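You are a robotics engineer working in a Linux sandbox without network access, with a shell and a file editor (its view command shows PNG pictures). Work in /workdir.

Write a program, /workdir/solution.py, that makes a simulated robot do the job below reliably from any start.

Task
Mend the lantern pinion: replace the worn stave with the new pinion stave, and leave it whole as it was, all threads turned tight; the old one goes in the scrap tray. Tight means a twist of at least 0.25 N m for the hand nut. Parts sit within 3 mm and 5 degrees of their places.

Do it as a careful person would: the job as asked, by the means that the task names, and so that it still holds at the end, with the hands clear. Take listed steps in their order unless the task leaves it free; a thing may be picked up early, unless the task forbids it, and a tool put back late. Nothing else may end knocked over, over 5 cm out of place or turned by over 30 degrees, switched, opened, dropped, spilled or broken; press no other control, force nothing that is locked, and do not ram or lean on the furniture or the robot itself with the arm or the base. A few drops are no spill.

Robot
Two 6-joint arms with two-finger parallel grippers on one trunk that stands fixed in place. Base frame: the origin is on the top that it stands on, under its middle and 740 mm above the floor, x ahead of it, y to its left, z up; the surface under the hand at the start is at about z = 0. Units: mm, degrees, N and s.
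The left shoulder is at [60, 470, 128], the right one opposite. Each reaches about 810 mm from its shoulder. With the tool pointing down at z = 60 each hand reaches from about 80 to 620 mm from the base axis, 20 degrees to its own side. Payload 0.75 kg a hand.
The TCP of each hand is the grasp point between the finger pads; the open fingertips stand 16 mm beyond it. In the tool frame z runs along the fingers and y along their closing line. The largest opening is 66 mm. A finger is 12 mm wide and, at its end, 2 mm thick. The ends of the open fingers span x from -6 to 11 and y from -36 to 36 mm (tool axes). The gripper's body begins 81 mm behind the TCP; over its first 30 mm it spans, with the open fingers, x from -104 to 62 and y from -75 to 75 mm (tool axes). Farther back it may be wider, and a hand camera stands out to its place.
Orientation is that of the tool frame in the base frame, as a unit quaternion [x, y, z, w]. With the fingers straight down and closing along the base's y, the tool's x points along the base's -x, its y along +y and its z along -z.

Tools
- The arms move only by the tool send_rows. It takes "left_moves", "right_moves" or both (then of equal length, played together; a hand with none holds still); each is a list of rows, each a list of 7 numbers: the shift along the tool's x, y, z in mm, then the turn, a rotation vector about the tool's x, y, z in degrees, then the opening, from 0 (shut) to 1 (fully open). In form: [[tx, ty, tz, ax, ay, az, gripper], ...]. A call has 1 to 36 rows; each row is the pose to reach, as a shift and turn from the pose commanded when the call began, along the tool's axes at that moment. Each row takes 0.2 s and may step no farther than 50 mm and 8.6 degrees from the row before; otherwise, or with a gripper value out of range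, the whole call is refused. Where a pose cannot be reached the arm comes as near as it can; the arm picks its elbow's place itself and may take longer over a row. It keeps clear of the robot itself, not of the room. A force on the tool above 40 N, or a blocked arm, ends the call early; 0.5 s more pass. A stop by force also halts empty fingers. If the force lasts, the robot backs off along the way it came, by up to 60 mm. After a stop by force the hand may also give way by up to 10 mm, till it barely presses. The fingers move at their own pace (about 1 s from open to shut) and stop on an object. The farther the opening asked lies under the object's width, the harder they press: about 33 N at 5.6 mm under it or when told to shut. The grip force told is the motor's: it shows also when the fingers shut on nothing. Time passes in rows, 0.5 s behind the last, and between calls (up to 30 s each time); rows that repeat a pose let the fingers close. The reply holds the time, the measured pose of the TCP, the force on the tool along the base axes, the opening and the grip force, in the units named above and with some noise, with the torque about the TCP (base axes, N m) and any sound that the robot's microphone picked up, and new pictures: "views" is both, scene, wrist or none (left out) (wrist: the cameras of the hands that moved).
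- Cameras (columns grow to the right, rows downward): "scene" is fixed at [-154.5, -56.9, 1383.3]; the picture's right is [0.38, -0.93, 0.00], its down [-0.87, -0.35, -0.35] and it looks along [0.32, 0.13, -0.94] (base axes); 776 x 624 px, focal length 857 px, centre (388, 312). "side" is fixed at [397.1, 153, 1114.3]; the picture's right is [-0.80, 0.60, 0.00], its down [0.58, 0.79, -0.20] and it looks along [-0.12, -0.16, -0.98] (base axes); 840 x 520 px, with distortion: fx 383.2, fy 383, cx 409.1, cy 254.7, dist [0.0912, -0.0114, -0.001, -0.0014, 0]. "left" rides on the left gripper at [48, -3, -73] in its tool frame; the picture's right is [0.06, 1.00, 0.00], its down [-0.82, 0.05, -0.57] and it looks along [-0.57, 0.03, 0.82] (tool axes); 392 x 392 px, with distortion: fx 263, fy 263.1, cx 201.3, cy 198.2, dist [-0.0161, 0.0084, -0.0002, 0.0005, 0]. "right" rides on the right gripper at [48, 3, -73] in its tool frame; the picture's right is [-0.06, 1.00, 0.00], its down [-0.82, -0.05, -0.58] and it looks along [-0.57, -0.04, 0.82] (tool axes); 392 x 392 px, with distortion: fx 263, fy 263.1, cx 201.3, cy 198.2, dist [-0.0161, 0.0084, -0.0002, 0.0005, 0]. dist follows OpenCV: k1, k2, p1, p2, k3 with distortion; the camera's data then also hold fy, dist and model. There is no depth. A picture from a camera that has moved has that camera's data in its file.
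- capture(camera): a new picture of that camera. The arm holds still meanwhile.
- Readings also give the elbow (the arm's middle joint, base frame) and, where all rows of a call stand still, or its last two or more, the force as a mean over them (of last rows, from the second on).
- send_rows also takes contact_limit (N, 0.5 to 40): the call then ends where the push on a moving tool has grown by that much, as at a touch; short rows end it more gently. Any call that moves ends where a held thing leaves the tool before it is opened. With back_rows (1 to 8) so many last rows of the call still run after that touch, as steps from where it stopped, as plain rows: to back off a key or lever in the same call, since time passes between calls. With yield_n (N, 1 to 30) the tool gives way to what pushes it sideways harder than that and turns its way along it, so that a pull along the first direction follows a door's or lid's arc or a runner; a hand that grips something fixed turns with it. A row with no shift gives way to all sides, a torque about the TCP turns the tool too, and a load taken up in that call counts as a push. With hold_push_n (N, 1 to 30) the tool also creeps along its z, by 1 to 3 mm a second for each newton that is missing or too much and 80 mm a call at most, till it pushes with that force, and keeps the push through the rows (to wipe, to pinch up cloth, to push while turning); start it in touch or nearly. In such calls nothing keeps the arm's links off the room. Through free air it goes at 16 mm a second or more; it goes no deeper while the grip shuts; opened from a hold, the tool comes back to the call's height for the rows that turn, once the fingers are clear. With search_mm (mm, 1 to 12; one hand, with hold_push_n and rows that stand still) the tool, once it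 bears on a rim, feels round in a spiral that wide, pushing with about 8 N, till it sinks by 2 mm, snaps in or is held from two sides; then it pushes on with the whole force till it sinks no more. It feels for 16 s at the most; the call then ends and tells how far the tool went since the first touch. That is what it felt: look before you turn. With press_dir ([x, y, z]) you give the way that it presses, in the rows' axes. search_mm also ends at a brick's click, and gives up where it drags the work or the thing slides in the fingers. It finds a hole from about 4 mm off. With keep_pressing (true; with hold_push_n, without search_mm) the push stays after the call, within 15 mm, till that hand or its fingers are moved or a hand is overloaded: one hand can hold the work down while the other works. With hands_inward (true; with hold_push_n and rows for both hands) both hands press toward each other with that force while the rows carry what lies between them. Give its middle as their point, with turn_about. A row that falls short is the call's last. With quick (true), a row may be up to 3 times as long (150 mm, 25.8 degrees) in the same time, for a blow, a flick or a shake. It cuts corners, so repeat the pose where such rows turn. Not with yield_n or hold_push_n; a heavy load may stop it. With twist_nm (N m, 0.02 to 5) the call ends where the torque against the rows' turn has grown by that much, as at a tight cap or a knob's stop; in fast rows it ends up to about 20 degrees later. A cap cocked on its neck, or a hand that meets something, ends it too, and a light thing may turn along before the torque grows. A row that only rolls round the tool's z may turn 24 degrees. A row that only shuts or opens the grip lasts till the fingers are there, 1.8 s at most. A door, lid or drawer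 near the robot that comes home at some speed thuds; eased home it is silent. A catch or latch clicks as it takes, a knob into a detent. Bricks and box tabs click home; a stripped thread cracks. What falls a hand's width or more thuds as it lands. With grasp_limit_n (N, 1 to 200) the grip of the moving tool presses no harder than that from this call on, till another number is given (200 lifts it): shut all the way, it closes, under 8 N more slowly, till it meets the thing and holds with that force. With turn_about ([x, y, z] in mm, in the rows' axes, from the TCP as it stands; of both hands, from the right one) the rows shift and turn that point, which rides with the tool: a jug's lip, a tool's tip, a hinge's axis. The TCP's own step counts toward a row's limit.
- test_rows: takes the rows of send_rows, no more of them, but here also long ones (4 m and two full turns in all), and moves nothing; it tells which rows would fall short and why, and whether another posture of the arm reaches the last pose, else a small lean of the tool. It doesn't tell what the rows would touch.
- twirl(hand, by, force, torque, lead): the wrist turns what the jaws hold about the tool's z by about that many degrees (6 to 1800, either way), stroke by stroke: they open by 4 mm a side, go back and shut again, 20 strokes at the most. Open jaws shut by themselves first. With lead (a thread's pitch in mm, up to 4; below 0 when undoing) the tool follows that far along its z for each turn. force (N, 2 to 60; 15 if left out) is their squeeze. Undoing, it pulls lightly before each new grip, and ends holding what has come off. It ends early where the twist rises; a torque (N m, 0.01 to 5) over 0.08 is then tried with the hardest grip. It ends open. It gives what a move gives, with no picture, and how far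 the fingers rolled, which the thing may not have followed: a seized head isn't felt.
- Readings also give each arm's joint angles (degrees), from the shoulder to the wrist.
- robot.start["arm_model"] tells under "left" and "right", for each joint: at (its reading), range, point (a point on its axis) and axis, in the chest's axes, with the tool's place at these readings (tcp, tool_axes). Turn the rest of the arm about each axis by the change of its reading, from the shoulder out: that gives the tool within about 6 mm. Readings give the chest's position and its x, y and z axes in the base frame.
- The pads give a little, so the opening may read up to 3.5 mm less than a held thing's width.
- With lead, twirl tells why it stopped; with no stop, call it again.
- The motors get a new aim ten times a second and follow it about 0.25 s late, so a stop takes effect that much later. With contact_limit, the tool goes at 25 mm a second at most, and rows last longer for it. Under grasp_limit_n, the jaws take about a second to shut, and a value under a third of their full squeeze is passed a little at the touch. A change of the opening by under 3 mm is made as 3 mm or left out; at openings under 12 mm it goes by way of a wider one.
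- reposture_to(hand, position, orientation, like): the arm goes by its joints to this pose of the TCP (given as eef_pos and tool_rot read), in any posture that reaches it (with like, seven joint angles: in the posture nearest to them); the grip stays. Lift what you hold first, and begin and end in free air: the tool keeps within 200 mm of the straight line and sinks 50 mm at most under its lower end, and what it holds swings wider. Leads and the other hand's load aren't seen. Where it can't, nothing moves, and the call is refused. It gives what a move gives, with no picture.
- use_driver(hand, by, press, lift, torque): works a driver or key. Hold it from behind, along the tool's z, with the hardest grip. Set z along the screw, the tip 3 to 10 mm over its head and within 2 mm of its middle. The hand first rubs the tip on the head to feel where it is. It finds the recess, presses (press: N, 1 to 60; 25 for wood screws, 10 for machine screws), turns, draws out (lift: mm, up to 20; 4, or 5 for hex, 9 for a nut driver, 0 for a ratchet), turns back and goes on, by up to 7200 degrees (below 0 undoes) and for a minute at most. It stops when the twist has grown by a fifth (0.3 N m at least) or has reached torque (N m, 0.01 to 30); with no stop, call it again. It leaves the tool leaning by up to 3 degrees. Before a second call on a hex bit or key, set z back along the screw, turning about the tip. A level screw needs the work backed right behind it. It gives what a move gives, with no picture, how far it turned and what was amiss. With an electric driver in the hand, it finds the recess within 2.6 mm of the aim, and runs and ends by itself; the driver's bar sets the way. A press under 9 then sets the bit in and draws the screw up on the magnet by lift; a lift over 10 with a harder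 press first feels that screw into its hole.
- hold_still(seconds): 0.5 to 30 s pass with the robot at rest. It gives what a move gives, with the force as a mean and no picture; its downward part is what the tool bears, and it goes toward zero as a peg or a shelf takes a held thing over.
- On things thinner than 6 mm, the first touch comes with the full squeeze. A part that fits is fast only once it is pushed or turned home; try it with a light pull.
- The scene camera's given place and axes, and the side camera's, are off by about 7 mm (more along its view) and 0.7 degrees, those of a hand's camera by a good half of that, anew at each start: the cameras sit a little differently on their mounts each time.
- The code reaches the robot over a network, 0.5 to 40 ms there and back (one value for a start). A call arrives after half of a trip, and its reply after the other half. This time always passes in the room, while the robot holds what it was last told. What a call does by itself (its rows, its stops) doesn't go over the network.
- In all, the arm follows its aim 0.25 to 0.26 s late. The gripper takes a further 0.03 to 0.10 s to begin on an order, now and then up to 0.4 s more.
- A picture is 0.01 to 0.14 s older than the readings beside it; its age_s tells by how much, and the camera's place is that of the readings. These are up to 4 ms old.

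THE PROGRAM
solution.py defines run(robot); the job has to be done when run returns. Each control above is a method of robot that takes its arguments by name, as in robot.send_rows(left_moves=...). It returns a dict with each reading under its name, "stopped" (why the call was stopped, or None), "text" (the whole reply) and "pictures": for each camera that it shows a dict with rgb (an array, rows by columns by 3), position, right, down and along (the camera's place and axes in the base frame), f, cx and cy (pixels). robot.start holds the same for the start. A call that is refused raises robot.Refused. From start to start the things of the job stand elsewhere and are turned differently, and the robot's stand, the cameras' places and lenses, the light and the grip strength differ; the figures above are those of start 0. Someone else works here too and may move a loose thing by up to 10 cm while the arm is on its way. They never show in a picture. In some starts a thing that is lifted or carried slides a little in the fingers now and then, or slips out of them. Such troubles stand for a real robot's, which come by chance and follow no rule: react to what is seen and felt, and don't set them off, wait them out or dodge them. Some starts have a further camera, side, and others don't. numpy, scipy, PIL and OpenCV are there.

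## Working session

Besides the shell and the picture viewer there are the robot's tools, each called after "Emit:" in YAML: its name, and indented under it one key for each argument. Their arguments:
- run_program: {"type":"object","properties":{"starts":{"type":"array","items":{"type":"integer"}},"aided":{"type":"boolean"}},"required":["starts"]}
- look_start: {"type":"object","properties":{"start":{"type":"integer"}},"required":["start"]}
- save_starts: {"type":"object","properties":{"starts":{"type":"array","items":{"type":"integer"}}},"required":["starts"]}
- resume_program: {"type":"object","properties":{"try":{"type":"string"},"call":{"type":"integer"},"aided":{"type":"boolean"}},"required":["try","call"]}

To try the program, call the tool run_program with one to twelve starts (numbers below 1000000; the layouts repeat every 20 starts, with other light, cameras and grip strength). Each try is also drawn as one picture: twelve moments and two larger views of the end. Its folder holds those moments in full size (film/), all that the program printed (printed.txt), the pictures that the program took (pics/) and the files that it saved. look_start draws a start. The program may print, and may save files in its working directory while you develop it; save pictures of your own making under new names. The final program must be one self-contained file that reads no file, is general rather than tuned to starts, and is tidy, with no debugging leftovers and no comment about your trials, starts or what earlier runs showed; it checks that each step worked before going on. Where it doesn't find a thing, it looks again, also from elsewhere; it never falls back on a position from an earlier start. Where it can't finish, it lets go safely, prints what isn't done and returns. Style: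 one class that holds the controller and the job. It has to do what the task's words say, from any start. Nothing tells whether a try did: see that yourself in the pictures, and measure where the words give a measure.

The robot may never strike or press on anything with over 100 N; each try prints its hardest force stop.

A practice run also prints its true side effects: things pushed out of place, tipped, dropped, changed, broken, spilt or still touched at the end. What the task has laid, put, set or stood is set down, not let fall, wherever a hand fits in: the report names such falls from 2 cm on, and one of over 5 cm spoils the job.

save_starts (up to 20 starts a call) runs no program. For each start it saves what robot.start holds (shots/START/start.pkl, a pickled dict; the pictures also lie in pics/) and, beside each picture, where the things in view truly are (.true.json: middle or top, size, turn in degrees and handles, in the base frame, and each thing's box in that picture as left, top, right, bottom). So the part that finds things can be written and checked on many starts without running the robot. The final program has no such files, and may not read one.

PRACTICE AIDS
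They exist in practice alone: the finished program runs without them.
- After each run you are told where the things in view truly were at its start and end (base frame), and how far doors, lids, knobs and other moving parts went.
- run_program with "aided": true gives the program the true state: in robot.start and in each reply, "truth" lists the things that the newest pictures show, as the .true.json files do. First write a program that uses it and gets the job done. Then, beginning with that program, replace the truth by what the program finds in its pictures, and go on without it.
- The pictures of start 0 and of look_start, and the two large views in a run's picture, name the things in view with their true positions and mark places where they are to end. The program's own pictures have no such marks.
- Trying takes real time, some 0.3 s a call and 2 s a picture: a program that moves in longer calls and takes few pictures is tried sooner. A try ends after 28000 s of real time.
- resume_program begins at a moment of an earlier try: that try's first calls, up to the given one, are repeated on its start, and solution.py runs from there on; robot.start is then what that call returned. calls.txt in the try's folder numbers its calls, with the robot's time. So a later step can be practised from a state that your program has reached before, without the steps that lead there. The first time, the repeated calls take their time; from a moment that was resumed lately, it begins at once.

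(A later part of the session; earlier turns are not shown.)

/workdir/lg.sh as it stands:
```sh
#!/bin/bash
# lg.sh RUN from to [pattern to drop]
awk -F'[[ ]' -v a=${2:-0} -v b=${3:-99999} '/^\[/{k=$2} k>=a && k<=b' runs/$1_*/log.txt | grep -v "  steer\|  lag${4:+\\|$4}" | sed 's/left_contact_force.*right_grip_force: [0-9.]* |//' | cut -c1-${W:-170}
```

```bash
cd /workdir; cat src/e_robot.py src/f_see.py
```

```text
# ---------------------------------------------------------------- the robot at its job

HOVER = 45.0
LEANS = (14, 18, 22, 26, 30, 35)
# About how far each joint stops short of its command.
FRICTION = np.radians([0.15, 0.75, 0.5, 0.3, 0.45, 0.3])


class PinionMender:
    def __init__(self, robot):
        self.robot = robot
        self.arms = [new_arm(robot.start, hand) for hand in ("left", "right")]
        self.take_in(robot.start)
        self.stand = self.board = self.main = None
        self.touched = False
        self.parts, self.kept = {}, []

    def note(self, *words):  # DEV
        pass  # DEV

    def keep(self, name, pic, items):  # DEV
        pass  # DEV

    def other(self, arm):
        return self.arms[arm is self.arms[0]]

    # ------------------------------------------------------------ talking to the robot

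    def take_in(self, reply):
        self.reply = reply
        for arm in self.arms:
            if arm.hand + "_eef_pos" in reply:
                arm.q = read_angles(arm, reply)
                arm.width = reply[arm.hand + "_grip_width"]
                arm.force = np.array(reply[arm.hand + "_contact_force"], float)
                arm.moment = np.array(reply[arm.hand + "_moment"], float)

    def play(self, arm, rows, command, views="none", **options):
        """Plays rows that end at this command; tells why they were stopped, if they were."""
        moves = [[*map(float, row[:3]), *map(float, np.degrees(row[3:])), arm.opening / FULL_OPENING] for row in rows]
        try:
            reply = self.robot.send_rows(**{arm.hand + "_moves": moves}, views=views, **options)
        except self.robot.Refused as refusal:
            raise Trouble(f"a move was refused ({refusal})")
        self.take_in(reply)
        arm.command = command
        if reply["stopped"]:
            self.note("stopped:", reply["stopped"])  # DEV
            arm.command = chain(arm, arm.q)[0]
        if arm.held and arm.opening == 0 and arm.width < arm.held.width / 2:
            part, arm.held = arm.held, None
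            part.last = self.tool(arm) @ part.in_hand
            raise Trouble(f"the {part.name} has left the fingers")
        return reply["stopped"]

    def aim(self, arm):
        """The joint angles that are commanded."""
        q = angles_for(arm, arm.command, arm.q, truly=False)
        return arm.q if q is None else q

    def tool(self, arm):
        return true_pose(arm, arm.q)

    def send(self, arm, commands, views="none", **options):
        """Plays a list of commanded poses; tells why it was stopped, if it was."""
        for first in range(0, len(commands), 36):
            part = commands[first:first + 36]
            stopped = self.play(arm, [gap(arm.command, T) for T in part], part[-1],
                                views if first + 36 >= len(commands) else "none", **options)
            if stopped:
                return stopped
        return None

    def grip(self, arm, opening):
        arm.opening = float(opening)
        self.send(arm, [arm.command] * 2)

    def roll(self, arm, degrees, pace=22.0, **options):
        """Turns the tool about its own axis; tells why it was stopped, if it was."""
        n = int(np.ceil(abs(degrees) / pace))
        rows = [np.r_[NONE, UP * np.radians(degrees) * min(k / n, 1)] for k in range(1, min(n + 2, 37))]
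        return self.play(arm, rows, arm.command @ step(rows[-1]), **options)

    # ------------------------------------------------------------ moving

    def move(self, arm, postures, pace):
        """Leads the joints through these postures, the tool at about pace mm for each row."""
        commands, here, last = [], self.aim(arm), arm.q
        for wanted in postures:
            lead = FRICTION * np.tanh((wanted - last) / (2 * FRICTION))
            ahead = wanted + lead
            poses = [chain(arm, here + s * (ahead - here))[0] for s in np.linspace(0, 1, 9)]
            steps = np.array([gap(A, B) for A, B in zip(poses, poses[1:])])
            longest, widest = np.linalg.norm(steps[:, :3], axis=1).max(), np.linalg.norm(steps[:, 3:], axis=1).max()
            n = int(np.ceil(8 * max(longest / pace, np.degrees(widest) / min(6.0, pace / 3.5), 0.1)))
            commands += [chain(arm, here + min(k / n, 1) * (ahead - here))[0] for k in range(1, n + 2)]
            here, last = ahead, wanted
        stopped = self.send(arm, commands + commands[-1:])
        if stopped:
            raise Trouble(f"the {arm.hand} hand was stopped on its way ({stopped})")
        self.note("  lag", (self.tool(arm) - true_pose(arm, wanted))[:3, 3].round(1), np.degrees(arm.q - wanted).round(2), np.degrees(lead).round(2))  # DEV
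        arm.command = arm.command @ step(0.7 * gap(arm.command, chain(arm, arm.q + lead)[0]))

    def travel(self, arm, goal, opening=None):
        """Takes the hand through free air to about this true pose."""
        if opening is not None:
            arm.opening = float(opening)
        self.move(arm, self.route(arm, goal), 18.0 if arm.held else 28.0)

    def tip(self, arm):
        """The point that is steered, in the tool's frame: the foot of what is held, else the pads."""
        return arm.held.in_hand[:3, 3] if arm.held else PAD

    def nudge(self, arm, shift, twist=NONE, **options):
        """Moves the command on by a shift, and a turn about the tip, that are given in true axes."""
        R, tip = self.tool(arm)[:3, :3], pose(self.tip(arm))
        return self.send(arm, [arm.command @ tip @ step(np.r_[shift @ R, twist @ R]) @ inv(tip)], **options)

    def miss(self, arm, goal):
        tool, tip = self.tool(arm), self.tip(arm)
        return apply(goal, tip) - apply(tool, tip), rotvec(goal[:3, :3] @ tool[:3, :3].T)

    def steer(self, arm, goal, within=0.8, height=2.0, stride=3.0, push=22.0, until=None, guided=False):
        """Brings the tool to a true pose in small corrected steps, going down only while it is on line,
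        unless it is guided. With until "above" or "below" it ends once it is past the goal's height that
        way. Tells whether it got there; it gives up after so many mm of push without progress."""
        stuck, last, tries = 0, None, 0
        for _ in range(80):
            shift, twist = self.miss(arm, goal)
            aside, askew = np.hypot(*shift[:2]), np.degrees(np.linalg.norm(twist))
            self.note("  steer", shift.round(1), np.degrees(twist).round(1), arm.force, np.degrees(arm.q - self.aim(arm)).round(2))  # DEV
            level = {None: abs(shift[2]) < height * (1 + 0.03 * tries), "below": shift[2] > 0, "above": shift[2] < 0}[until]
            tries += abs(shift[2]) < 2 * height
            slack = 1 + 0.04 * tries
            if level and (until or aside < within * slack and askew < 1.2 * slack):
                return True
            if last is not None and last[1]:
                stuck = stuck + last[1] if abs(last[0] - shift[2]) < 0.25 else 0
            if stuck > push:
                return False
            least = {None: 1.0, "below": 1.5, "above": stride}[until]
            rise = 0.0 if level else np.sign(shift[2]) * np.clip(0.45 * abs(shift[2]), least, stride)
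            if aside > 2.5 * within and rise < 0 and not guided:
                rise = 0.0
            if guided:
                side = 0.7 * shift[:2] * max(0, 1 - 0.8 / (aside + 1e-6))
            else:
                side = np.where(np.abs(shift[:2]) > 0.4 * within, 0.7 * shift[:2], 0)
            twist = np.where(np.abs(twist) > np.radians(0.7), 0.5 * twist, 0)
            last = shift[2], abs(rise)
            if self.nudge(arm, np.r_[np.clip(side, -8, 8), rise], np.clip(twist, -0.06, 0.06)):
                return False
        return False

    def lift(self, arm, by, **options):
        """Goes straight up by at least so much; tells whether it got there."""
        return self.steer(arm, raised(self.tool(arm), by), until="above", guided=True, **options)
    # ------------------------------------------------------------ seeing

    def resting(self, without=None):
        return [part for part in self.parts.values() if part.T is not None and part is not without]

    def scenery(self, board=True):
        """What stands where it was built, in the stand's frame; other things only hide it."""
        back = inv(self.stand)
        held = [placed(arm.held.shape, back @ self.tool(arm) @ arm.held.in_hand, False) for arm in self.arms if arm.held]
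        return joined([STAND, placed(BOARD, back @ self.board, board), *held,
                       *[placed(part.shape, back @ part.T, part.mounted and part.landmark) for part in self.resting()]])

    def obstacles(self, without=None):
        """The solids of all things at rest."""
        return joined([placed(STAND, self.stand, False), placed(BOARD, self.board, False),
                       *[placed(part.shape, part.T, False) for part in self.resting(without)]]).solids

    def hand_solids(self, arm):
        return placed(hand_shape(arm.width), self.tool(arm), False).solids

    def seat(self, arm, pic):
        """Gives a hand's picture its true place."""
        tool = self.tool(arm)
        pic.eye, pic.arm, pic.solids = tool @ camera_seat(arm), arm, self.hand_solids(self.other(arm))
        pic.blind[:] = 0
        blind_fingers(pic, tool, arm.width)

    def see_fingers(self, arm, data):
        """Learns from the fingers in a hand's picture how its camera is seated."""
        pic = picture(data)
        pic.eye = camera_seat(arm)
        doubt = adjoint(pic.eye) @ np.linalg.cholesky(arm.errors_cov[15:, 15:] + spread(0.3, 0.05) ** 2)
        found = search(pic, fingers(arm.width), np.eye(4), doubt, 36, scales=(0.88, 0.94, 1, 1.06, 1.12))
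        self.note("fingers", arm.hand, found.good, found.seen)  # DEV
        if found.share > 0.7:
            arm.finger_sights.append(sight_of(found, np.eye(4), np.eye(4), pic.eye, None))
            calibrate(arm)

    def shift_stand(self, T):
        self.note("stand moved", gap(self.stand, T)[[0, 1, 5]] * [1, 1, 57.3])  # DEV
        for part in self.resting():
            if part.mounted:
                part.T = T @ inv(self.stand) @ part.T
        self.stand = T

    def pose_doubt(self, pic, T):
        """What the doubt of a hand's camera does to the pose T of a thing that it sees."""
        return adjoint(inv(T) @ self.tool(pic.arm)) @ camera_doubt(pic.arm, pic.arm.q)

    def look(self, arm):
        """Takes a hand's picture and learns from the stand and the board in it where the hand truly is."""
        self.send(arm, [arm.command], views="wrist")
        pic, tool = picture(self.reply["pictures"][arm.hand]), self.tool(arm)
        self.seat(arm, pic)
        doubt = self.pose_doubt(pic, self.stand)
        if self.touched:
            slide = spread(3, 1.5)[:, [0, 1, 5]]
            found = search(pic, self.scenery(board=False), self.stand, np.c_[slide, doubt], 12)
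            if found.good >= 60 and found.share > 0.6:
                self.touched = False
                if np.linalg.norm(found.moved[:3]) > 0.35:
                    self.shift_stand(self.stand @ step(slide @ found.moved[:3]))
        if arm.sights:
            found = search(pic, self.scenery(), self.stand, doubt, 15 if len(arm.sights) < 4 else 6)
        else:
            found = search(pic, self.scenery(), self.stand, doubt, 54, rolls=(-5, 0, 5), scales=(0.92, 1, 1.08))
        pic.sure = found.good >= 40 and found.share > 0.6 and not self.touched
        if pic.sure:
            arm.sights.append(sight_of(found, self.stand, tool, pic.eye, arm.q))
            calibrate(arm)
            self.seat(arm, pic)
        self.note("look", arm.hand, found.good, found.seen, "moved", gap(tool, self.tool(arm))[:3].round(2), "strain", round(np.linalg.norm(found.moved), 1))  # DEV
        self.keep("look", pic, [(self.scenery(), self.stand)])  # DEV
        return pic

    def see_part(self, pics, part, rises=0):
        """Sharpens the pose of a part that should rest about where it is thought to, or higher by one of
        the rises; tells whether it does."""
        spins = around(part.period / 2, 6) if part.period < 90 else 0
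        shifts = 0 if part.mounted else around(8, 2)
        doubt = spread([0.4, 0.4, 1.5] if part.mounted else [2, 2, 0.2], [0.3, 0.3, 4])
        if not pics[-1].sure or not part.mounted:
            doubt = np.c_[doubt, self.pose_doubt(pics[-1], part.T)]
        found = hunt(pics, part.shape, part.T @ poses_of(shifts, shifts, rises, 0, 0, spins), doubt, self.obstacles(part))
        self.note("part", part.name, found.good, found.seen, gap(part.T, found.T)[:3].round(1), np.degrees(gap(part.T, found.T)[3:]).round(1), found.T[:3, 3].round(1))  # DEV
        for pic in pics:  # DEV
            self.keep("part", pic, [(part.shape, found.T, self.obstacles(part))])  # DEV
        if found.good < 12 or found.share < 0.55:
            return False
        place = np.r_[part.T[:2, 3], found.T[2, 3]] if part.mounted else found.T[:3, 3]
        part.T = upright(*place, yaw_of(found.T if part.period else part.T))
        return True

    def look_both(self, arm):
        return [self.look(self.other(arm)), self.look(arm)]

    def see_held(self, arm, both=False):
        """Measures how a part lies in the fingers, with the hand's own camera and perhaps the other's."""
        part = arm.held
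        pics = self.look_both(arm) if both else [self.look(arm)]
        pads = self.tool(arm) @ pose(PAD)
        grasp = pose(-PAD) @ part.in_hand
        doubt = np.c_[adjoint(inv(grasp)) @ spread([1.2, 0.5, 1.2], [1, 2, 1]), spread(0, 3)[:, 5]]
        slips = poses_of(around(8, 2), 0, around(8, 2), 0, around(15, 3), 0)
        spins = poses_of(0, 0, 0, 0, 0, around(part.period / 2.5, 4))
        stayed = fit(pics, part.shape, pads @ grasp, doubt, self.obstacles())
        slid = hunt(pics, part.shape, products(pads @ slips @ grasp, spins), doubt, self.obstacles())
        found = slid if merit(slid) > merit(stayed) + 4 + 0.08 * stayed.seen else stayed
        self.note("held", part.name, (stayed.good, stayed.seen), (slid.good, slid.seen), found is slid, gap(pads @ grasp, found.T)[:3].round(1), np.degrees(gap(pads @ grasp, found.T)[3:]).round(1), "at", found.T[:3, 3].round(1), round(tilt_of(found.T), 1), round(np.degrees(yaw_of(found.T)), 1))  # DEV
        for pic in pics:  # DEV
            self.keep("held", pic, [(part.shape, found.T, self.obstacles())])  # DEV
        if found.good >= 12 and found.share > 0.5:
            part.in_hand = inv(self.tool(arm)) @ found.T
```

```bash
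cd /workdir; cat src/g_plan.py src/h_handle.py src/i_job.py
```

```text
    # ------------------------------------------------------------ planning

    def surroundings(self, arm, without=None):
        """All that a hand must keep clear of."""
        other = self.other(arm)
        held = placed(other.held.shape, self.tool(other) @ other.held.in_hand, False).solids if other.held else []
        feet = [(pose(each.points[0] * [1, 1, 0]), 0, 190, 95, None) for each in self.arms]
        return TABLE + feet + placed(BEYOND, self.board).solids + self.obstacles(without) + self.hand_solids(other) + held

    def body(self, arm, width):
        """Points all over a hand and what it holds."""
        if arm.held:
            return np.vstack([hand_points(arm.width), apply(arm.held.in_hand, skin(arm.held.shape))])
        return hand_points(width)

    def route(self, arm, goal):
        """Postures that lead to a true pose of the tool: the shortest way that has room enough."""
        solids, body = self.surroundings(arm), self.body(arm, max(arm.width, arm.opening))
        ends = self.tool(arm), goal
        nodes = [arm.q, posture(arm, goal)]
        if nodes[1] is None:
            raise Trouble(f"the {arm.hand} hand can't reach {np.round(goal[:3, 3])}")
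        stops = [[0], [1]]
        for T, near in zip(ends, stops):
            shifts = [UP * 50, UP * 110, *(60 * spokes(8) + UP * 25), -70 * T[:3, 2]]
            for stop in [pose(shift) @ T for shift in shifts] + [perch(arm, heading(arm, T[:3, 3]))]:
                if ease(arm, stop) > 3:
                    near.append(len(nodes))
                    nodes.append(posture(arm, stop))
        places = [model(arm, q)[0][:3, 3] for q in nodes]
        rooms = [clearance(solids, apply(T, body)) for T in ends]

        def length(a, b):
            return np.linalg.norm(places[a] - places[b]) + 60 * np.abs(nodes[a] - nodes[b]).max() + 15 * (a != b)

        @functools.cache
        def lack(a, b):
            most = 0.0
            for s in np.linspace(0, 1, int(length(a, b) / 18) + 2)[1:]:
                T = model(arm, nodes[a] + s * (nodes[b] - nodes[a]))[0]
                wanted = min(22, *(room - 2 + 0.3 * np.linalg.norm(T[:3, 3] - end[:3, 3]) for room, end in zip(rooms, ends)))
                most = max(most, wanted - clearance(solids, apply(T, body), 25.0))
            return most

        best, least = None, np.inf
        for far, a, b in sorted((length(0, a) + length(a, b) + length(b, 1), a, b) for a in stops[0] for b in stops[1]):
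            if far < least and far + 40 * max(lack(0, a), lack(b, 1)) < least:
                cost = far + 40 * max(lack(0, a), lack(b, 1), lack(a, b))
                if cost < least:
                    best, least = (a, b), cost
        a, b = best
        self.note("route", arm.hand, goal[:3, 3].round(), best, np.round([lack(0, a), lack(a, b), lack(b, 1)], 1), np.round(rooms))  # DEV
        if max(lack(0, a), lack(a, b), lack(b, 1)) > 14:
            raise Trouble(f"the {arm.hand} hand finds no free way")
        return [nodes[k] for k in (a, b) if k > 1] + [nodes[1]]

    def choose(self, arm, options, body, lifts, without=None, enough=8.0):
        """Of the options, each a cost and a true pose of the tool, the one that best joins low cost with
        room for the body and ease for the joints, also when it is lifted by each of the lifts."""
        solids, best, least = self.surroundings(arm, without), None, np.inf
        for cost, goal in sorted(options, key=lambda option: option[0]):
            if cost >= least:
                break
            room = min(clearance(solids, apply(goal, body) + UP * lift, enough) for lift in lifts)
            if room > 1.5 and cost + enough - room < least:
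                margin = min(ease(arm, raised(goal, lift)) for lift in (lifts[0], lifts[-1]))
                total = cost + enough - room + max(0, 28 - margin) / 4
                if margin > 4 and total < least:
                    best, least = goal, total
                    about = cost, room, margin  # DEV
        if best is None:
            raise Trouble(f"the {arm.hand} hand finds no room")
        self.note("chosen", arm.hand, best[:3, 3].round(), "yaw", round(np.degrees(facing(best))), "lean", round(lean_of(best)), "cost room ease", np.round(about, 1))  # DEV
        return best

    def plan_grip(self, arm, part, T, leans, rise):
        """The best grip on a part at T that lets it be lifted by rise, as the tool's pose in the part's frame.
        The first of the leans is liked best."""
        point = apply(T, UP * part.grip)
        options = []
        for yaw in yaw_of(T) + np.radians(part.squares):
            aside = abs(np.degrees(wrap(yaw - heading(arm, point))))
            options += [(aside / 20 + abs(lean - leans[0]) / 8, tool_at(point, yaw, np.radians(lean))) for lean in leans if aside < 110]
        return inv(T) @ self.choose(arm, options, hand_points(part.opening), (0, 15, rise), part)

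    def free_spot(self, arm, part, in_hand, kept=()):
        """A free place on the board where the hand can set down a part that it holds like this."""
        solids, wide = self.obstacles() + list(kept), girth(part.shape)
        turned = -facing(inv(in_hand))
        options = []
        for spot in apply(self.board, lattice(np.arange(wide - 105, 215 - wide, 10), around(460 - wide, 10), BOARD_TOP)):
            reach = np.hypot(*(spot - arm.points[0])[:2])
            room = clearance(solids, spot[None] + UP * 10, wide + 35) - wide if 220 < reach < 560 else 0
            if room > 14:
                cost = np.linalg.norm(spot - self.stand[:3, 3]) / 60 + max(0, reach - 440, 300 - reach) / 30 - room / 5
                options.append((cost, upright(*spot, heading(arm, spot) + turned) @ inv(in_hand)))
        return self.choose(arm, options, hand_points(part.opening), (9, 25, HOVER + 10), enough=12.0) @ in_hand

    def watch(self, arm, point, busy=None):
        """Posts a hand where its camera sees the point from the side, clear of the other hand at busy."""
        solids = self.obstacles()
        ring = point + 7 * spokes(6)
        options = []
        for aside in (0, -15, 15, -30, 30, -45, 45):
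            yaw = heading(arm, point) + np.radians(aside)
            for distance in (185, 210):
                goal = tool_at([*(point[:2] - distance * np.array([np.cos(yaw), np.sin(yaw)])), 150], yaw, np.radians(40))
                blocked = hidden(solids, (goal @ camera_seat(arm))[:3, 3], ring, -1.0).mean()
                options.append((abs(aside) / 20 + distance / 25 + 6 * blocked, goal))
        self.travel(arm, self.choose(arm, options, hand_points(FULL_OPENING), (0,), enough=25.0), FULL_OPENING)
        return self.look(arm)
    # ------------------------------------------------------------ handling

    def reach_for(self, arm, part, grip, hover=HOVER):
        """Brings the open fingers round a part; grip is the tool's pose in the part's frame."""
        self.travel(arm, raised(part.T @ grip, hover), part.opening)
        for rise, within, height in ((min(part.height - part.grip + 13, hover), 1.5, 3.5), (0, 0.8, 1.5)):
            if not self.see_part([self.look(arm)], part):
                raise Trouble(f"the {part.name} isn't where it was")
            there = self.steer(arm, raised(part.T @ grip, rise), within, height, stride=4.0)
            if not there and np.linalg.norm(self.miss(arm, raised(part.T @ grip, rise))[0]) > 3:
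                raise Trouble(f"the fingers don't get round the {part.name}")

    def shut_on(self, arm, part):
        self.grip(arm, 0)
        self.touched |= part.mounted
        if not part.width - 3 < arm.width < part.width + 7:
            self.grip(arm, part.opening)
            raise Trouble(f"the fingers missed the {part.name}")
        part.in_hand = inv(self.tool(arm)) @ part.T
        part.in_hand[1, 3] -= apply(part.in_hand, UP * part.grip)[1]
        part.T, arm.held = None, part

    def let_go(self, arm, T):
        """Opens the fingers on a part that then rests at T, and lifts them clear of it."""
        part, arm.held = arm.held, None
        part.T = T
        self.grip(arm, part.opening)
        self.lift(arm, part.height - part.grip + 20, stride=5.0)

    def take(self, arm, part, grip, rise):
        """Grips a part and draws it straight up by rise."""
        self.reach_for(arm, part, grip)
        T = part.T
        self.shut_on(arm, part)
        if not self.lift(arm, rise, push=36.0):
            self.let_go(arm, T)
            raise Trouble(f"the {part.name} doesn't come up")
        self.touched |= part.mounted
        part.mounted = False

    def lay_down(self, arm):
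        part = arm.held
        self.see_held(arm)
        spot = self.free_spot(arm, part, part.in_hand, self.kept if part.kind != "disc" else ())
        self.travel(arm, raised(spot, 32) @ inv(part.in_hand))
        self.see_held(arm)
        self.steer(arm, spot @ inv(part.in_hand), within=3.0, until="below", push=8.0, stride=4.0)
        T = self.tool(arm) @ part.in_hand
        if T[2, 3] > BOARD_TOP + 8:
            raise Trouble(f"something is in the way of the {part.name}")
        self.let_go(arm, upright(*T[:2, 3], BOARD_TOP, yaw_of(T)))
        if not self.see_part([self.look(arm)], part):
            raise Trouble(f"the {part.name} isn't where it was set down")

    def insert(self, arm, place, mouths, depth, push=12.0):
        """Puts what the hand holds on its place in the stand's frame and down to the depth. It has to find
        its way in at each of the heights in mouths."""
        part = arm.held

        def seated(z, yaw):
            return self.stand @ upright(*place[:2], z, yaw)

        def goal(z):
            return seated(z, yaw) @ inv(part.in_hand)

        self.see_held(arm)
        options = []
        for yaw in np.radians(np.arange(0, 360, 60 if part.kind == "disc" else 10)):
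            aside = abs(np.degrees(wrap(facing(goal(depth)) - heading(arm, self.stand[:3, 3]))))
            options += [(aside / 20, goal(depth))] * int(aside < 110)
        best = self.choose(arm, options, hand_points(part.opening), (0, 15, mouths[0] + 18 - depth))
        yaw = yaw_of(inv(self.stand) @ best @ part.in_hand)
        self.watch(self.other(arm), seated(mouths[0] + 10, 0)[:3, 3])
        self.travel(arm, goal(mouths[0] + 22))
        self.see_held(arm, both=True)
        for mouth in mouths:
            guided = mouth != mouths[0]
            for _ in range(5):
                self.steer(arm, goal(mouth + 7), 1.0, 2.5, guided=guided)
                self.see_held(arm, both=True)
                self.steer(arm, goal(mouth + 3), 0.5, 1.8, guided=guided)
                self.touched = True
                if self.steer(arm, goal(mouth - 6), stride=2.0, until="below", push=push, guided=guided):
                    break
                self.note("blocked", self.miss(arm, goal(mouth))[0].round(1))  # DEV
                self.see_held(arm, both=True)
            else:
                self.lift(arm, mouths[0] - mouth + 15)
                raise Trouble(f"the {part.name} doesn't go in")
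        self.steer(arm, goal(depth - 0.5), until="below", push=push, guided=True)
        self.note("inserted", self.miss(arm, goal(depth))[0].round(1), arm.force)  # DEV
        part.mounted = True
        self.let_go(arm, seated(depth, yaw))
        self.touched = True
        self.check_seat(arm, part, depth)

    def check_seat(self, arm, part, depth):
        """Measures how high a part sits in the pinion; it has to be down at the depth."""
        part.T[2, 3], landmark, part.landmark = depth, part.landmark, False
        seen = self.see_part(self.look_both(arm), part, np.arange(-1.5, part.mouth - depth + 3, 1.5))
        part.landmark = landmark
        if not seen or part.T[2, 3] > depth + 1.6:
            raise Trouble(f"the {part.name} doesn't sit in its place")
        part.T[2, 3] = depth

    # ------------------------------------------------------------ the hand nut

    def over_nut(self, arm, nut, yaw, rise=0.0):
        """The tool upright round the nut, with the nut's axis as its own."""
        return tool_at(nut.T[:3, 3] + UP * (nut.grip + rise), yaw) @ pose(PAD * [1, 0, 0])

    def come_to_nut(self, arm, nut):
        yaw = heading(arm, nut.T[:3, 3])
        self.reach_for(arm, nut, inv(nut.T) @ self.over_nut(arm, nut, yaw), hover=26.0)

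    def wind_back(self, arm, nut, sense):
        """Rolls the open hand back for a stroke (sense 1 tightens), looks at the nut and shuts on its flats."""
        self.grip(arm, nut.opening)
        middle = heading(arm, nut.T[:3, 3])
        yaw = middle + sense * np.radians(132)
        yaw += wrap(yaw_of(nut.T) - yaw, np.radians(60))
        self.roll(arm, np.degrees(wrap(facing(self.tool(arm)) - middle) - (yaw - middle)))
        if not self.see_part(self.look_both(arm), nut, around(3, 1)):
            raise Trouble("the hand nut isn't where it was")
        yaw += wrap(yaw_of(nut.T) - yaw, np.radians(60))
        self.steer(arm, self.over_nut(arm, nut, yaw), height=2.0)
        self.grip(arm, 0)
        self.touched = True
        if not nut.width - 3 < arm.width < nut.width + 7:
            raise Trouble("the fingers missed the hand nut")
        return np.degrees(sense * wrap(facing(self.tool(arm)) - middle)) + 160

    def stroke(self, arm, nut, degrees, pace, **options):
        """Turns the gripped nut; tells why it was stopped, if it was."""
        before = arm.q[5]
        stopped = self.roll(arm, degrees, pace, **options)
        turned = np.sign(degrees) * abs(arm.q[5] - before)
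        height = np.clip(nut.T[2, 3] - PITCH * turned / (2 * np.pi), nut.seat, THREAD_TOP)
        nut.T = upright(*nut.T[:2, 3], height, yaw_of(nut.T) - turned)
        self.note("stroke", round(np.degrees(turned), 1), "z", round(height, 2), "w", arm.width, "M", arm.moment, arm.force)  # DEV
        return stopped

    def unscrew(self, arm, nut):
        self.come_to_nut(arm, nut)
        for _ in range(14):
            room = self.wind_back(arm, nut, -1)
            last = nut.T[2, 3] > THREAD_TOP - 0.6
            self.stroke(arm, nut, -12, 2.0)
            self.stroke(arm, nut, 12 - room, 22.0)
            if last:
                break
        self.grip(arm, nut.opening)
        self.lift(arm, 18, stride=4.0)
        if not last:
            raise Trouble("the hand nut doesn't come up its thread")
    # ------------------------------------------------------------ the job

    def furnish(self, stand):
        """Sets out the things as they are built round a stand at this pose."""
        self.stand = self.board = stand
        for name, kind in (("thread cap", "cap"), ("hand nut", "nut"), ("washer", "washer"), ("top disc", "disc")):
            self.parts[name] = new_part(name, kind, stand @ pose(UP * KINDS[kind].seat), True, kind == "disc")
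        self.parts["hand nut"].T @= upright(0, 0, 0, np.radians(30))
        for k, socket in enumerate(SOCKETS):
            self.parts[f"stave {k + 1}"] = new_part(f"stave {k + 1}", "stave", stand @ pose(socket), True, True)
        self.parts["new stave"] = new_part("new stave", "stave", stand @ pose(HOLDER_HOLES[0]), landmark=True)
        self.parts["scrap tray"] = new_part("scrap tray", "tray", stand @ pose([-30, 270, BOARD_TOP]))
        self.main = min(self.arms, key=lambda arm: np.linalg.norm(arm.points[0] - stand[:3, 3]))

    def keep_room(self, disc):
        """Few places on the board are wide enough for the top disc, so one is kept free for it."""
        spot = self.free_spot(self.main, disc, inv(tool_at(UP * disc.grip, 0, np.radians(LEANS[0]))))
        self.kept = placed(disc.shape, spot).solids

    def view(self, arm, point, back, z, lean):
        """Looks toward a point from so far back, at the height z."""
        yaw = heading(arm, point)
        self.travel(arm, tool_at([*(point[:2] - back * np.array([np.cos(yaw), np.sin(yaw)])), z], yaw, np.radians(lean)))
        return self.look(arm)

    def learn_arms(self):
        for arm in (self.other(self.main), self.main):
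            self.see_fingers(arm, self.robot.start["pictures"][arm.hand])
            for back, z, lean in ((170, 260, 12), (110, 270, 22), (200, 220, 22), (185, 150, 40)):
                self.view(arm, self.stand[:3, 3], back, z, lean)
            if len(arm.sights) < 3:
                raise Trouble(f"the {arm.hand} hand's camera doesn't find the pinion")

    def remove(self, part):
        """Takes a part off the shaft and sets it down on the board."""
        arm = self.main
        if part.mounted:
            if part.kind == "nut":
                self.unscrew(arm, part)
            rise = SHAFT_TOP + 12 - part.T[2, 3]
            self.take(arm, part, self.plan_grip(arm, part, part.T, LEANS, max(rise, HOVER)), rise)
        if arm.held:
            self.lay_down(arm)

    def find_worn(self):
        """The worn stave is much darker than the others."""
        staves = [part for part in self.resting() if part.kind == "stave" and part.mounted]
        shades = []
        for arm in self.arms:
            pic = self.view(arm, self.stand[:3, 3], 130, 240, 20)
            row = []
            for stave in staves:
                front = unit((pic.eye[:3, 3] - stave.T[:3, 3]) * [1, 1, 0])
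                points = stave.T[:3, 3] + np.vstack([8.5 * front + np.outer([58, 62, 66, 70], UP), 6 * front + np.outer([77, 80, 83], UP)])
                pixels = project(pic, apply(inv(pic.eye), points))
                seen = shows(pic, pixels) & ~hidden(self.obstacles(stave), pic.eye[:3, 3], points, 1.0)
                row.append(np.median(sample(pic, pixels[seen])[:, 0]) if seen.sum() > 1 else np.nan)
            shades.append(np.array(row) / np.nanmedian(row))
        shades = np.ma.masked_invalid(shades).mean(0).filled(1.0)
        self.note("shades", shades)  # DEV
        if shades.min() > 0.7 * np.sort(shades)[1]:
            raise Trouble("the worn stave can't be told from the others")
        worn = staves[shades.argmin()]
        self.socket = (inv(self.stand) @ worn.T)[:3, 3]
        self.parts["worn stave"] = self.parts.pop(worn.name)
        worn.name, worn.landmark = "worn stave", False

    def scrap(self, worn):
        """Draws the worn stave and lays it in the tray."""
        tray = self.parts["scrap tray"]
        arm = min(self.arms, key=lambda arm: np.linalg.norm(arm.points[0] - tray.T[:3, 3]))
        if not arm.held:
            self.view(self.other(arm), self.stand[:3, 3], 230, 220, 25)
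            self.take(arm, worn, self.plan_grip(arm, worn, worn.T, (45, 50, 40, 55, 35, 30), HOVER), 24)
        self.see_held(arm)
        if not self.see_part([self.view(arm, tray.T[:3, 3], 20, 230, 0)], tray):
            raise Trouble("the scrap tray isn't where it was")
        options = []
        for yaw in yaw_of(tray.T) + np.radians(np.arange(0, 360, 15)):
            for lean in range(-50, 1, 5):
                tool = tool_at(NONE, yaw, np.radians(lean))
                points = apply(tool @ worn.in_hand, skin(worn.shape))
                middle = apply(tool @ worn.in_hand, UP * worn.height / 2)
                tool = pose(tray.T[:3, 3] - [*middle[:2], points[:, 2].min() - TRAY_FLOOR]) @ tool
                options.append(((middle[2] - points[:, 2].min()) / 3 + 3 * abs(np.cos(yaw - yaw_of(tray.T))), tool))
        goal = self.choose(arm, options, hand_points(worn.opening), (0, 25, 60))
        self.travel(arm, raised(goal, 55))
        self.look(arm)
        self.steer(arm, goal, within=3.0, until="below", push=8.0, stride=5.0)
        T = self.tool(arm) @ worn.in_hand
        self.note("scrap", T[:3, 3].round(1), tilt_of(T))  # DEV
        self.let_go(arm, None)
        self.look(arm)

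    def mount(self, arm, part, place, mouths, depth, push=12.0):
        """Picks a part up and puts it in the pinion."""
        if not arm.held:
            seat = self.stand @ upright(*place[:2], depth)
            lean = lean_of(self.plan_grip(arm, part, seat, LEANS, mouths[0] + 18 - depth))
            self.take(arm, part, self.plan_grip(arm, part, part.T, (lean,), HOVER), 22)
        self.insert(arm, place, mouths, depth, push)
```

```bash
cd /workdir; W=200 ./lg.sh 016 70 232 "look\|route" | head -120; W=220 ./lg.sh 016 744 830 | tail -50; cat ov.py
```

```text
[70 82s] part thread cap 24 26 [-0.1  0.6 -0.2] [0. 0. 0.] [ 216.8 -178.    11.8]
      true [217.0, -178.0, 22.0] yaw -95.0 tilt 0
[70 82s] MARK cap_off call 70
[72 88s] part hand nut 81 116 [0.  0.1 0.6] [-0.1  0.1 -0.4] [288.1 -42.8 176.6]
      true [288.0, -43.0, 185.0] yaw -90.0 tilt 0
[79 94s] part hand nut 71 112 [ 0.  -0.1 -0.2] [-0.   0.1  2.2] [288.2 -43.1 176.4]
      true [288.0, -43.0, 185.0] yaw -90.0 tilt 0
[88 102s] part hand nut 125 178 [0.2 0.2 0.4] [-0.1 -0.  -2.1] [288.1 -42.7 176.8]
      true [288.0, -43.0, 185.0] yaw -90.0 tilt 0
[95 109s] stroke -11.2 z 176.81 w 33.9 M [ 0.43  0.03 -0.14] [-4.8 -9.8 -3.1]
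[96 113s] stroke -300.2 z 178.27 w 33.9 M [-0.37 -0.12 -0.06] [2.5 7.1 4.2]
[100 120s] part hand nut 116 172 [-0.1  0.  -0.2] [-0.  -0.1 -0.3] [288.  -42.9 178.1]
      true [288.0, -43.0, 186.0] yaw -139.0 tilt 0
[104 125s] stroke -11.3 z 178.17 w 33.9 M [-0.28  0.27 -0.08] [5.1 8.6 5.1]
[105 128s] stroke -289.7 z 179.58 w 33.9 M [ 0.37 -0.44 -0.09] [ -8.9 -17.1  -6. ]
[109 136s] part hand nut 121 173 [-0.3  0.1  0.1] [0.  0.1 0.3] [288.1 -42.7 179.7]
      true [288.0, -43.0, 188.0] yaw 162.0 tilt 0
[119 145s] stroke -11.8 z 179.76 w 34.0 M [-0.14 -0.14 -0.04] [0.9 1.8 2.2]
[120 149s] stroke -287.6 z 181.16 w 34.0 M [-0.58  0.1  -0.09] [10.1 18.8 15.4]
[124 156s] part hand nut 123 172 [ 0.1 -0.2 -0.6] [ 0.1 -0.  -0.4] [287.9 -42.9 180.5]
      true [288.0, -43.0, 189.0] yaw 101.0 tilt 0
[126 160s] stroke -11.2 z 180.59 w 34.0 M [ 0.16  0.19 -0.06] [2.  2.2 2.8]
[127 163s] stroke -287.8 z 181.99 w 34.0 M [ 0.    0.24 -0.07] [0.3 0.2 1. ]
[131 170s] part hand nut 121 174 [ 0.1 -0.1  0.3] [-0.1  0.  -0.1] [288.1 -42.8 182.3]
      true [288.0, -43.0, 191.0] yaw 40.0 tilt 0
[133 173s] stroke -11.5 z 182.35 w 33.9 M [ 0.13  0.28 -0.08] [1.4 0.8 3.1]
[134 177s] stroke -289.7 z 183.75 w 33.9 M [ 0.12  0.25 -0.07] [-0.2 -1.3  2.3]
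[138 183s] part hand nut 131 172 [ 0.1  0.1 -0.3] [-0.1  0.   0.2] [288.  -42.9 183.4]
      true [288.0, -43.0, 192.0] yaw -19.0 tilt 0
[143 189s] stroke -11.6 z 183.47 w 33.9 M [-0.14 -0.01 -0.07] [0.7 0.5 0.8]
[144 193s] stroke -288.3 z 184.87 w 33.9 M [ 0.43  0.01 -0.07] [ -6.5 -14.9  -4.3]
[148 200s] part hand nut 121 171 [0.2 0.1 0.5] [-0.1 -0.  -0.8] [288.2 -42.8 185.3]
      true [288.0, -43.0, 194.0] yaw -79.0 tilt 0
[151 204s] stroke -11.1 z 185.39 w 33.9 M [ 0.51  0.   -0.08] [-10.3 -17.7  -8.1]
[152 208s] stroke -289.2 z 186.8 w 33.9 M [-0.1  -0.11 -0.08] [0.9 3.3 3.6]
[156 215s] part hand nut 126 172 [-0.1  0.3  0.1] [-0.  -0.2  0.6] [288.1 -42.7 186.9]
      true [288.0, -43.0, 195.0] yaw -138.0 tilt 0
[162 221s] stroke -11.6 z 186.92 w 33.9 M [ 0.41 -0.28 -0.06] [ -7.9 -14.3  -4.8]
[163 225s] stroke -289.0 z 187.0 w 33.9 M [-0.08 -0.07 -0.03] [2.  2.7 1.8]
[168 229s] chosen right [288. -43. 208.] yaw 42 lean 14 cost room ease [ 1.   8.  39.7]
[170 237s] part hand nut 76 114 [-0.3 -0.2  0.6] [ 0.1 -0.1 -0.3] [287.8 -42.7 187.6]
      true [288.0, -43.0, 195.0] yaw 162.0 tilt 0
[181 245s] part hand nut 78 114 [-0.3  0.2 -0.6] [-0.1 -0.2  0.2] [288.3 -42.6 187. ]
      true [288.0, -43.0, 195.0] yaw 162.0 tilt 0
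[199 259s] held hand nut (55, 86) (57, 85) False [-0.6  1.1 -0.7] [0.9 1.5 0.8] at [289.5 -43.  217.6] 1.7 -77.5
      true [289.0, -44.0, 227.0] yaw 162.0 tilt 1
[199 259s] chosen right [ 461. -280.   35.] yaw 25 lean 12 cost room ease [-2.  12.  30.8]
[201 269s] held hand nut (60, 86) (60, 86) False [-0.2  0.2 -0.3] [ 0.1 -1.1 -0.6] at [ 457.9 -276.4   45.3] 0.3 -94.9
      true [458.0, -277.0, 54.0] yaw 145.0 tilt 1
[231 292s] part hand nut 92 114 [ 0.4 -1.2  0.9] [ 0.  -0.1 -0.3] [ 462.6 -279.    12.9]
      true [463.0, -279.0, 21.0] yaw 145.0 tilt 0
[231 292s] MARK nut_off call 231
[231 292s] chosen right [288. -42. 187.] yaw 68 lean 14 cost room ease [ 0.3  8.  44.4]
[744 776s] look right 175 194 moved [ 0.16  0.09 -0.12] strain 0.5
[744 776s] part washer 126 153 [0.1 0.3 0.1] [-0.   0.   0.1] [288.2 -42.7 168.1]
      true [288.0, -43.0, 172.0] yaw -100.0 tilt 0
[744 776s] MARK washer_on call 744
[744 776s] chosen right [288. -43. 208.] yaw 60 lean 14 cost room ease [ 0.1  8.  42.8]
[744 776s] chosen right [ 463. -279.   34.] yaw 25 lean 14 cost room ease [ 0.   8.  27.1]
[744 776s] route right [ 463. -279.   79.] (9, 1) [0. 0. 0.] [22. 14.]
[746 782s] look right 12 12 moved [0. 0. 0.] strain 1.6
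[746 782s] part hand nut 91 116 [ 0.2 -0.1  0.3] [ 0.  -0.1 -0.1] [ 462.5 -279.1   13.2]
      true [463.0, -279.0, 21.0] yaw 145.0 tilt 0
[753 787s] look right 9 9 moved [0. 0. 0.] strain 1.5
[753 787s] part hand nut 85 114 [ 0.1 -0.3  0.3] [-0.  -0.2  0.2] [ 462.2 -279.2   13.5]
      true [463.0, -279.0, 21.0] yaw 145.0 tilt 0
[779 807s] look right 4 5 moved [0. 0. 0.] strain 1.0
[779 807s] held hand nut (62, 85) (62, 84) False [-0.5  0.8 -0.8] [ 0.3 -0.4  0.1] at [ 462.8 -278.6   37.6] 0.8 -94.8
      true [463.0, -279.0, 46.0] yaw 145.0 tilt 1
[779 807s] chosen right [288. -43. 211.] yaw 60 lean 15 cost room ease [ 0.1  8.  43.4]
[779 807s] chosen left [308. 145. 160.] yaw -96 lean 40 cost room ease [ 8.9 25.  35.9]
[779 807s] route left [308. 145. 160.] (0, 1) [0. 0. 0.] [40. 40.]
[781 810s] look left 565 647 moved [-0.08  0.05 -0.06] strain 0.4
[781 810s] route right [288. -43. 252.] (6, 21) [0. 0. 0.] [14. 23.]
[783 818s] look left 557 648 moved [ 0.02 -0.08 -0.09] strain 0.4
[784 819s] look right 128 158 moved [-0.17 -0.09  0.09] strain 0.8
[784 819s] held hand nut (99, 130) (98, 130) False [ 0.3 -0.3  0.5] [ 0.5  0.6 -0.8] at [290.4 -42.4 224. ] 0.5 -61.0
      true [290.0, -43.0, 233.0] yaw 180.0 tilt 0
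[789 824s] look left 571 650 moved [ 0.   -0.04  0.05] strain 0.4
[790 824s] look right 121 151 moved [ 0.06 -0.04  0.08] strain 0.5
[790 824s] held hand nut (91, 129) (91, 129) False [-0.  0.  0.] [0.4 0.  0.8] at [288.  -43.  214.7] 0.5 -59.6
      true [288.0, -44.0, 223.0] yaw -180.0 tilt 1
[812 842s] inserted [-0.3 -0.1  0.5] [1.2 1.8 8.6]
[821 849s] look left 554 643 moved [-0.01  0.05 -0.04] strain 0.4
[822 850s] look right 123 146 moved [ 0.03  0.05 -0.08] strain 0.2
[822 850s] part hand nut 128 175 [ 0.4 -0.   0.1] [-0.1  0.2  0.4] [288.3 -43.3 187.1]
      true [288.0, -44.0, 195.0] yaw -179.0 tilt 0
[822 850s] MARK nut_on call 822
import sys,glob,cv2,numpy as np
from dev import grid
run=glob.glob(f'/workdir/runs/{sys.argv[1]}*')[0]; fs=sorted(glob.glob(run+'/ov/*.jpg'))
sel=sys.argv[2]; cols=int(sys.argv[3]) if len(sys.argv)>3 else 3; sc=float(sys.argv[4]) if len(sys.argv)>4 else 0.66
if ':' in sel: a,b=sel.split(':'); fs=fs[int(a) if a else None:int(b) if b else None]
else: fs=[f for k in sel.split(',') for f in fs if f.split('/')[-1].startswith(f'{int(k):04d}_')]
print([f.split('/')[-1] for f in fs]); grid([cv2.resize(cv2.imread(f),None,fx=sc,fy=sc,interpolation=cv2.INTER_AREA) for f in fs],cols=cols)
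```

```bash
cd /workdir; W=220 ./lg.sh 016 16 50 "route" | head -40; grep -n "steer" runs/016_start0/log.txt | sed -n 10,36p | cut -c1-200
```

```text
[16 28s] look right 437 529 moved [ 0.52  0.78 -0.24] strain 1.6
[16 28s] chosen right [ 443. -130.   48.] yaw 42 lean 14 cost room ease [ 1.2 12.  37.7]
[16 28s] MARK learnt call 16
[16 28s] chosen right [290. -40. 217.] yaw 68 lean 14 cost room ease [ 0.3  8.  38.8]
[18 34s] look right 144 160 moved [-0.37  0.31 -0.66] strain 1.0
[18 34s] part thread cap 25 26 [0.1 0.3 0.6] [-0.  0.  0.] [290.1 -39.7 196.6]
      true [290.0, -40.0, 206.0] yaw -90.0 tilt 0
[24 38s] look right 132 144 moved [-0.05 -0.11  0.04] strain 0.4
[24 38s] part thread cap 22 26 [-0.   0.1  0.3] [-0.  0. -0.] [290.  -39.9 196.9]
      true [290.0, -40.0, 206.0] yaw -90.0 tilt 0
[36 47s] send_rows {'views': 'none'} t: 47.7 |  heard: pop
[40 51s] stand moved [-1.87 -2.95  0.11]
[40 51s] look right 120 138 moved [-0.09  0.02  0.18] strain 0.5
[40 51s] held thread cap (10, 11) (10, 11) False [ 0.1  0.4 -0.1] [ 0.4 -0.2  0. ] at [289.8 -39.8 221. ] 0.9 -0.0
      true [290.0, -40.0, 230.0] yaw -89.0 tilt 1
[40 51s] chosen right [ 216. -179.   33.] yaw 62 lean 14 cost room ease [-4.4 12.  21. ]
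[42 61s] look right 82 132 moved [-0.66  0.55  0.43] strain 1.8
[42 61s] held thread cap (11, 11) (11, 11) False [ 0.1  0.6 -0. ] [ 0.4 -0.1  0. ] at [ 216.9 -178.3   43.3] 0.8 -6.1
      true [217.0, -178.0, 52.0] yaw -95.0 tilt 1
47:[27 41s]   steer [-0.6 -0.4 -6.4] [ 0.4 -0.5 -0.2] [10.4 18.8  7. ] [-0.04  1.64 -0.7  -0.14  0.22  0.24]
48:[28 41s]   steer [ 0.   0.3 -3.1] [ 0.5 -0.6 -0.1] [11.2 19.5  7.2] [-0.07  1.63 -0.61 -0.11  0.27  0.28]
49:[29 42s]   steer [-0.1  0.4 -1.7] [ 0.5 -0.5 -0.2] [10.5 18.4  7.4] [-0.08  1.6  -0.57 -0.11  0.24  0.18]
50:[30 43s]   steer [-0.4 -0.  -1.6] [ 0.3 -0.4 -0.2] [10.4 17.4  6.9] [-0.11  1.53 -0.61 -0.1   0.17  0.16]
51:[31 44s]   steer [-0.4 -0.2 -1.4] [ 0.3 -0.4 -0.2] [10.  17.5  8. ] [-0.13  1.53 -0.76 -0.1   0.24  0.14]
52:[32 45s]   steer [ 0.  0. 22.] [0. 0. 0.] [ 8.5 15.1  3.1] [-0.03  1.47 -0.38 -0.24 -0.11  0.24]
53:[33 46s]   steer [-0.   0.1 22. ] [ 0. -0.  0.] [ 6.3 12.7 -3.4] [-0.03  1.43  0.25 -0.23 -0.69  0.21]
54:[34 46s]   steer [ 0.2  0.3 21.9] [ 0. -0.  0.] [ -0.4  -0.6 -18. ] [-0.03  1.38  0.89 -0.2  -1.22  0.19]
55:[35 47s]   steer [ 1.3  2.7 22.2] [ 0.7 -0.4  0. ] [ -5.7  -9.5 -23.4] [-0.05  1.41  1.35 -0.2  -0.94  0.17]
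57:[36 48s]   steer [ 1.4  2.8 13.9] [ 0.6 -0.3 -0.1] [ -3.8  -8.  -10.3] [ 0.07  1.23  0.58 -0.49  0.17  0.22]
58:[37 48s]   steer [-0.  -0.   5.3] [-0.3  0.2 -0.1] [-4.8 -6.9 -9.9] [ 0.06  0.83  0.24 -0.46 -0.09  0.21]
59:[38 49s]   steer [0.2 0.4 2.3] [-0.2  0.2 -0. ] [-3.9 -7.6 -8.9] [ 0.07  0.75  0.36 -0.46 -0.1   0.25]
60:[39 50s]   steer [ 0.3  0.4 -2. ] [-0.4  0.2 -0. ] [ -4.6  -8.8 -10. ] [ 0.07  0.62  0.33 -0.44 -0.11  0.24]
71:[42 61s]   steer [ -0.7  -1.1 -31.3] [-0.1  0.4  0.2] [-0.7 -0.2  6.3] [ 0.02 -0.74 -0.43 -0.16  0.3   0.22]
72:[43 62s]   steer [ -1.2  -2.  -27.7] [-0.3  0.5  0.1] [0.3 2.2 7.1] [ 0.01 -0.75 -0.49 -0.17  0.14  0.23]
73:[44 62s]   steer [ -0.7  -1.3 -24.1] [-0.4  0.5  0.1] [0.  2.8 7. ] [ 0.15 -0.75 -0.57 -0.21  0.2   0.32]
74:[45 63s]   steer [ -0.2  -0.2 -19.9] [-0.3  0.5  0. ] [0.5 3.2 6.4] [ 0.2  -0.8  -0.47 -0.23  0.16  0.37]
75:[46 64s]   steer [ -1.2  -0.  -15.9] [-0.3  0.6  0. ] [0.  2.3 7.7] [ 0.04 -0.72 -0.59 -0.26  0.25  0.2 ]
76:[47 64s]   steer [ -1.4  -0.5 -11.9] [-0.3  0.5  0. ] [-1.   2.7  7.5] [ 0.   -0.65 -0.67 -0.21  0.25  0.17]
77:[48 65s]   steer [-0.9  0.1 -8.3] [-0.4  0.5  0. ] [2.7 0.9 7.5] [-0.17 -0.79 -0.58 -0.11  0.23 -0.06]
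78:[49 66s]   steer [-1.3 -0.2 -4.9] [-0.4  0.6  0.1] [2.4 2.  7.5] [-0.17 -0.76 -0.73 -0.22  0.36  0.03]
79:[50 67s]   steer [-0.8 -0.6 -2.2] [-0.4  0.5  0.1] [2.2 2.2 6.9] [-0.24 -0.61 -0.77 -0.12  0.23 -0.06]
80:[51 67s]   steer [-0.5 -0.3 -1.3] [-0.4  0.5  0.1] [ 1.5  2.  11.5] [-0.24 -0.8  -0.69 -0.12  0.3  -0.06]
81:[52 68s]   steer [-0.8 -1.2 -1.2] [-0.6  0.7  0.1] [ 1.8 -0.4 13.2] [-0.19 -0.97 -0.77 -0.18  0.31  0.01]
82:[53 69s]   steer [-0.9 -1.5 -1. ] [-0.8  0.8  0.1] [ 2.3  0.8 18.4] [-0.2  -1.22 -0.76 -0.16  0.32  0.05]
83:[54 70s]   steer [-0.9 -1.5 -1. ] [-0.9  0.7  0.1] [-4.8 -7.2 11.8] [-0.06 -1.56 -0.59 -0.3  -0.06  0.27]
84:[55 70s]   steer [-0.9 -1.4 -1. ] [-0.8  0.7  0.1] [-2.1 -3.3 15.7] [-0.08 -1.81 -0.58  0.   -0.17 -0.01]
```

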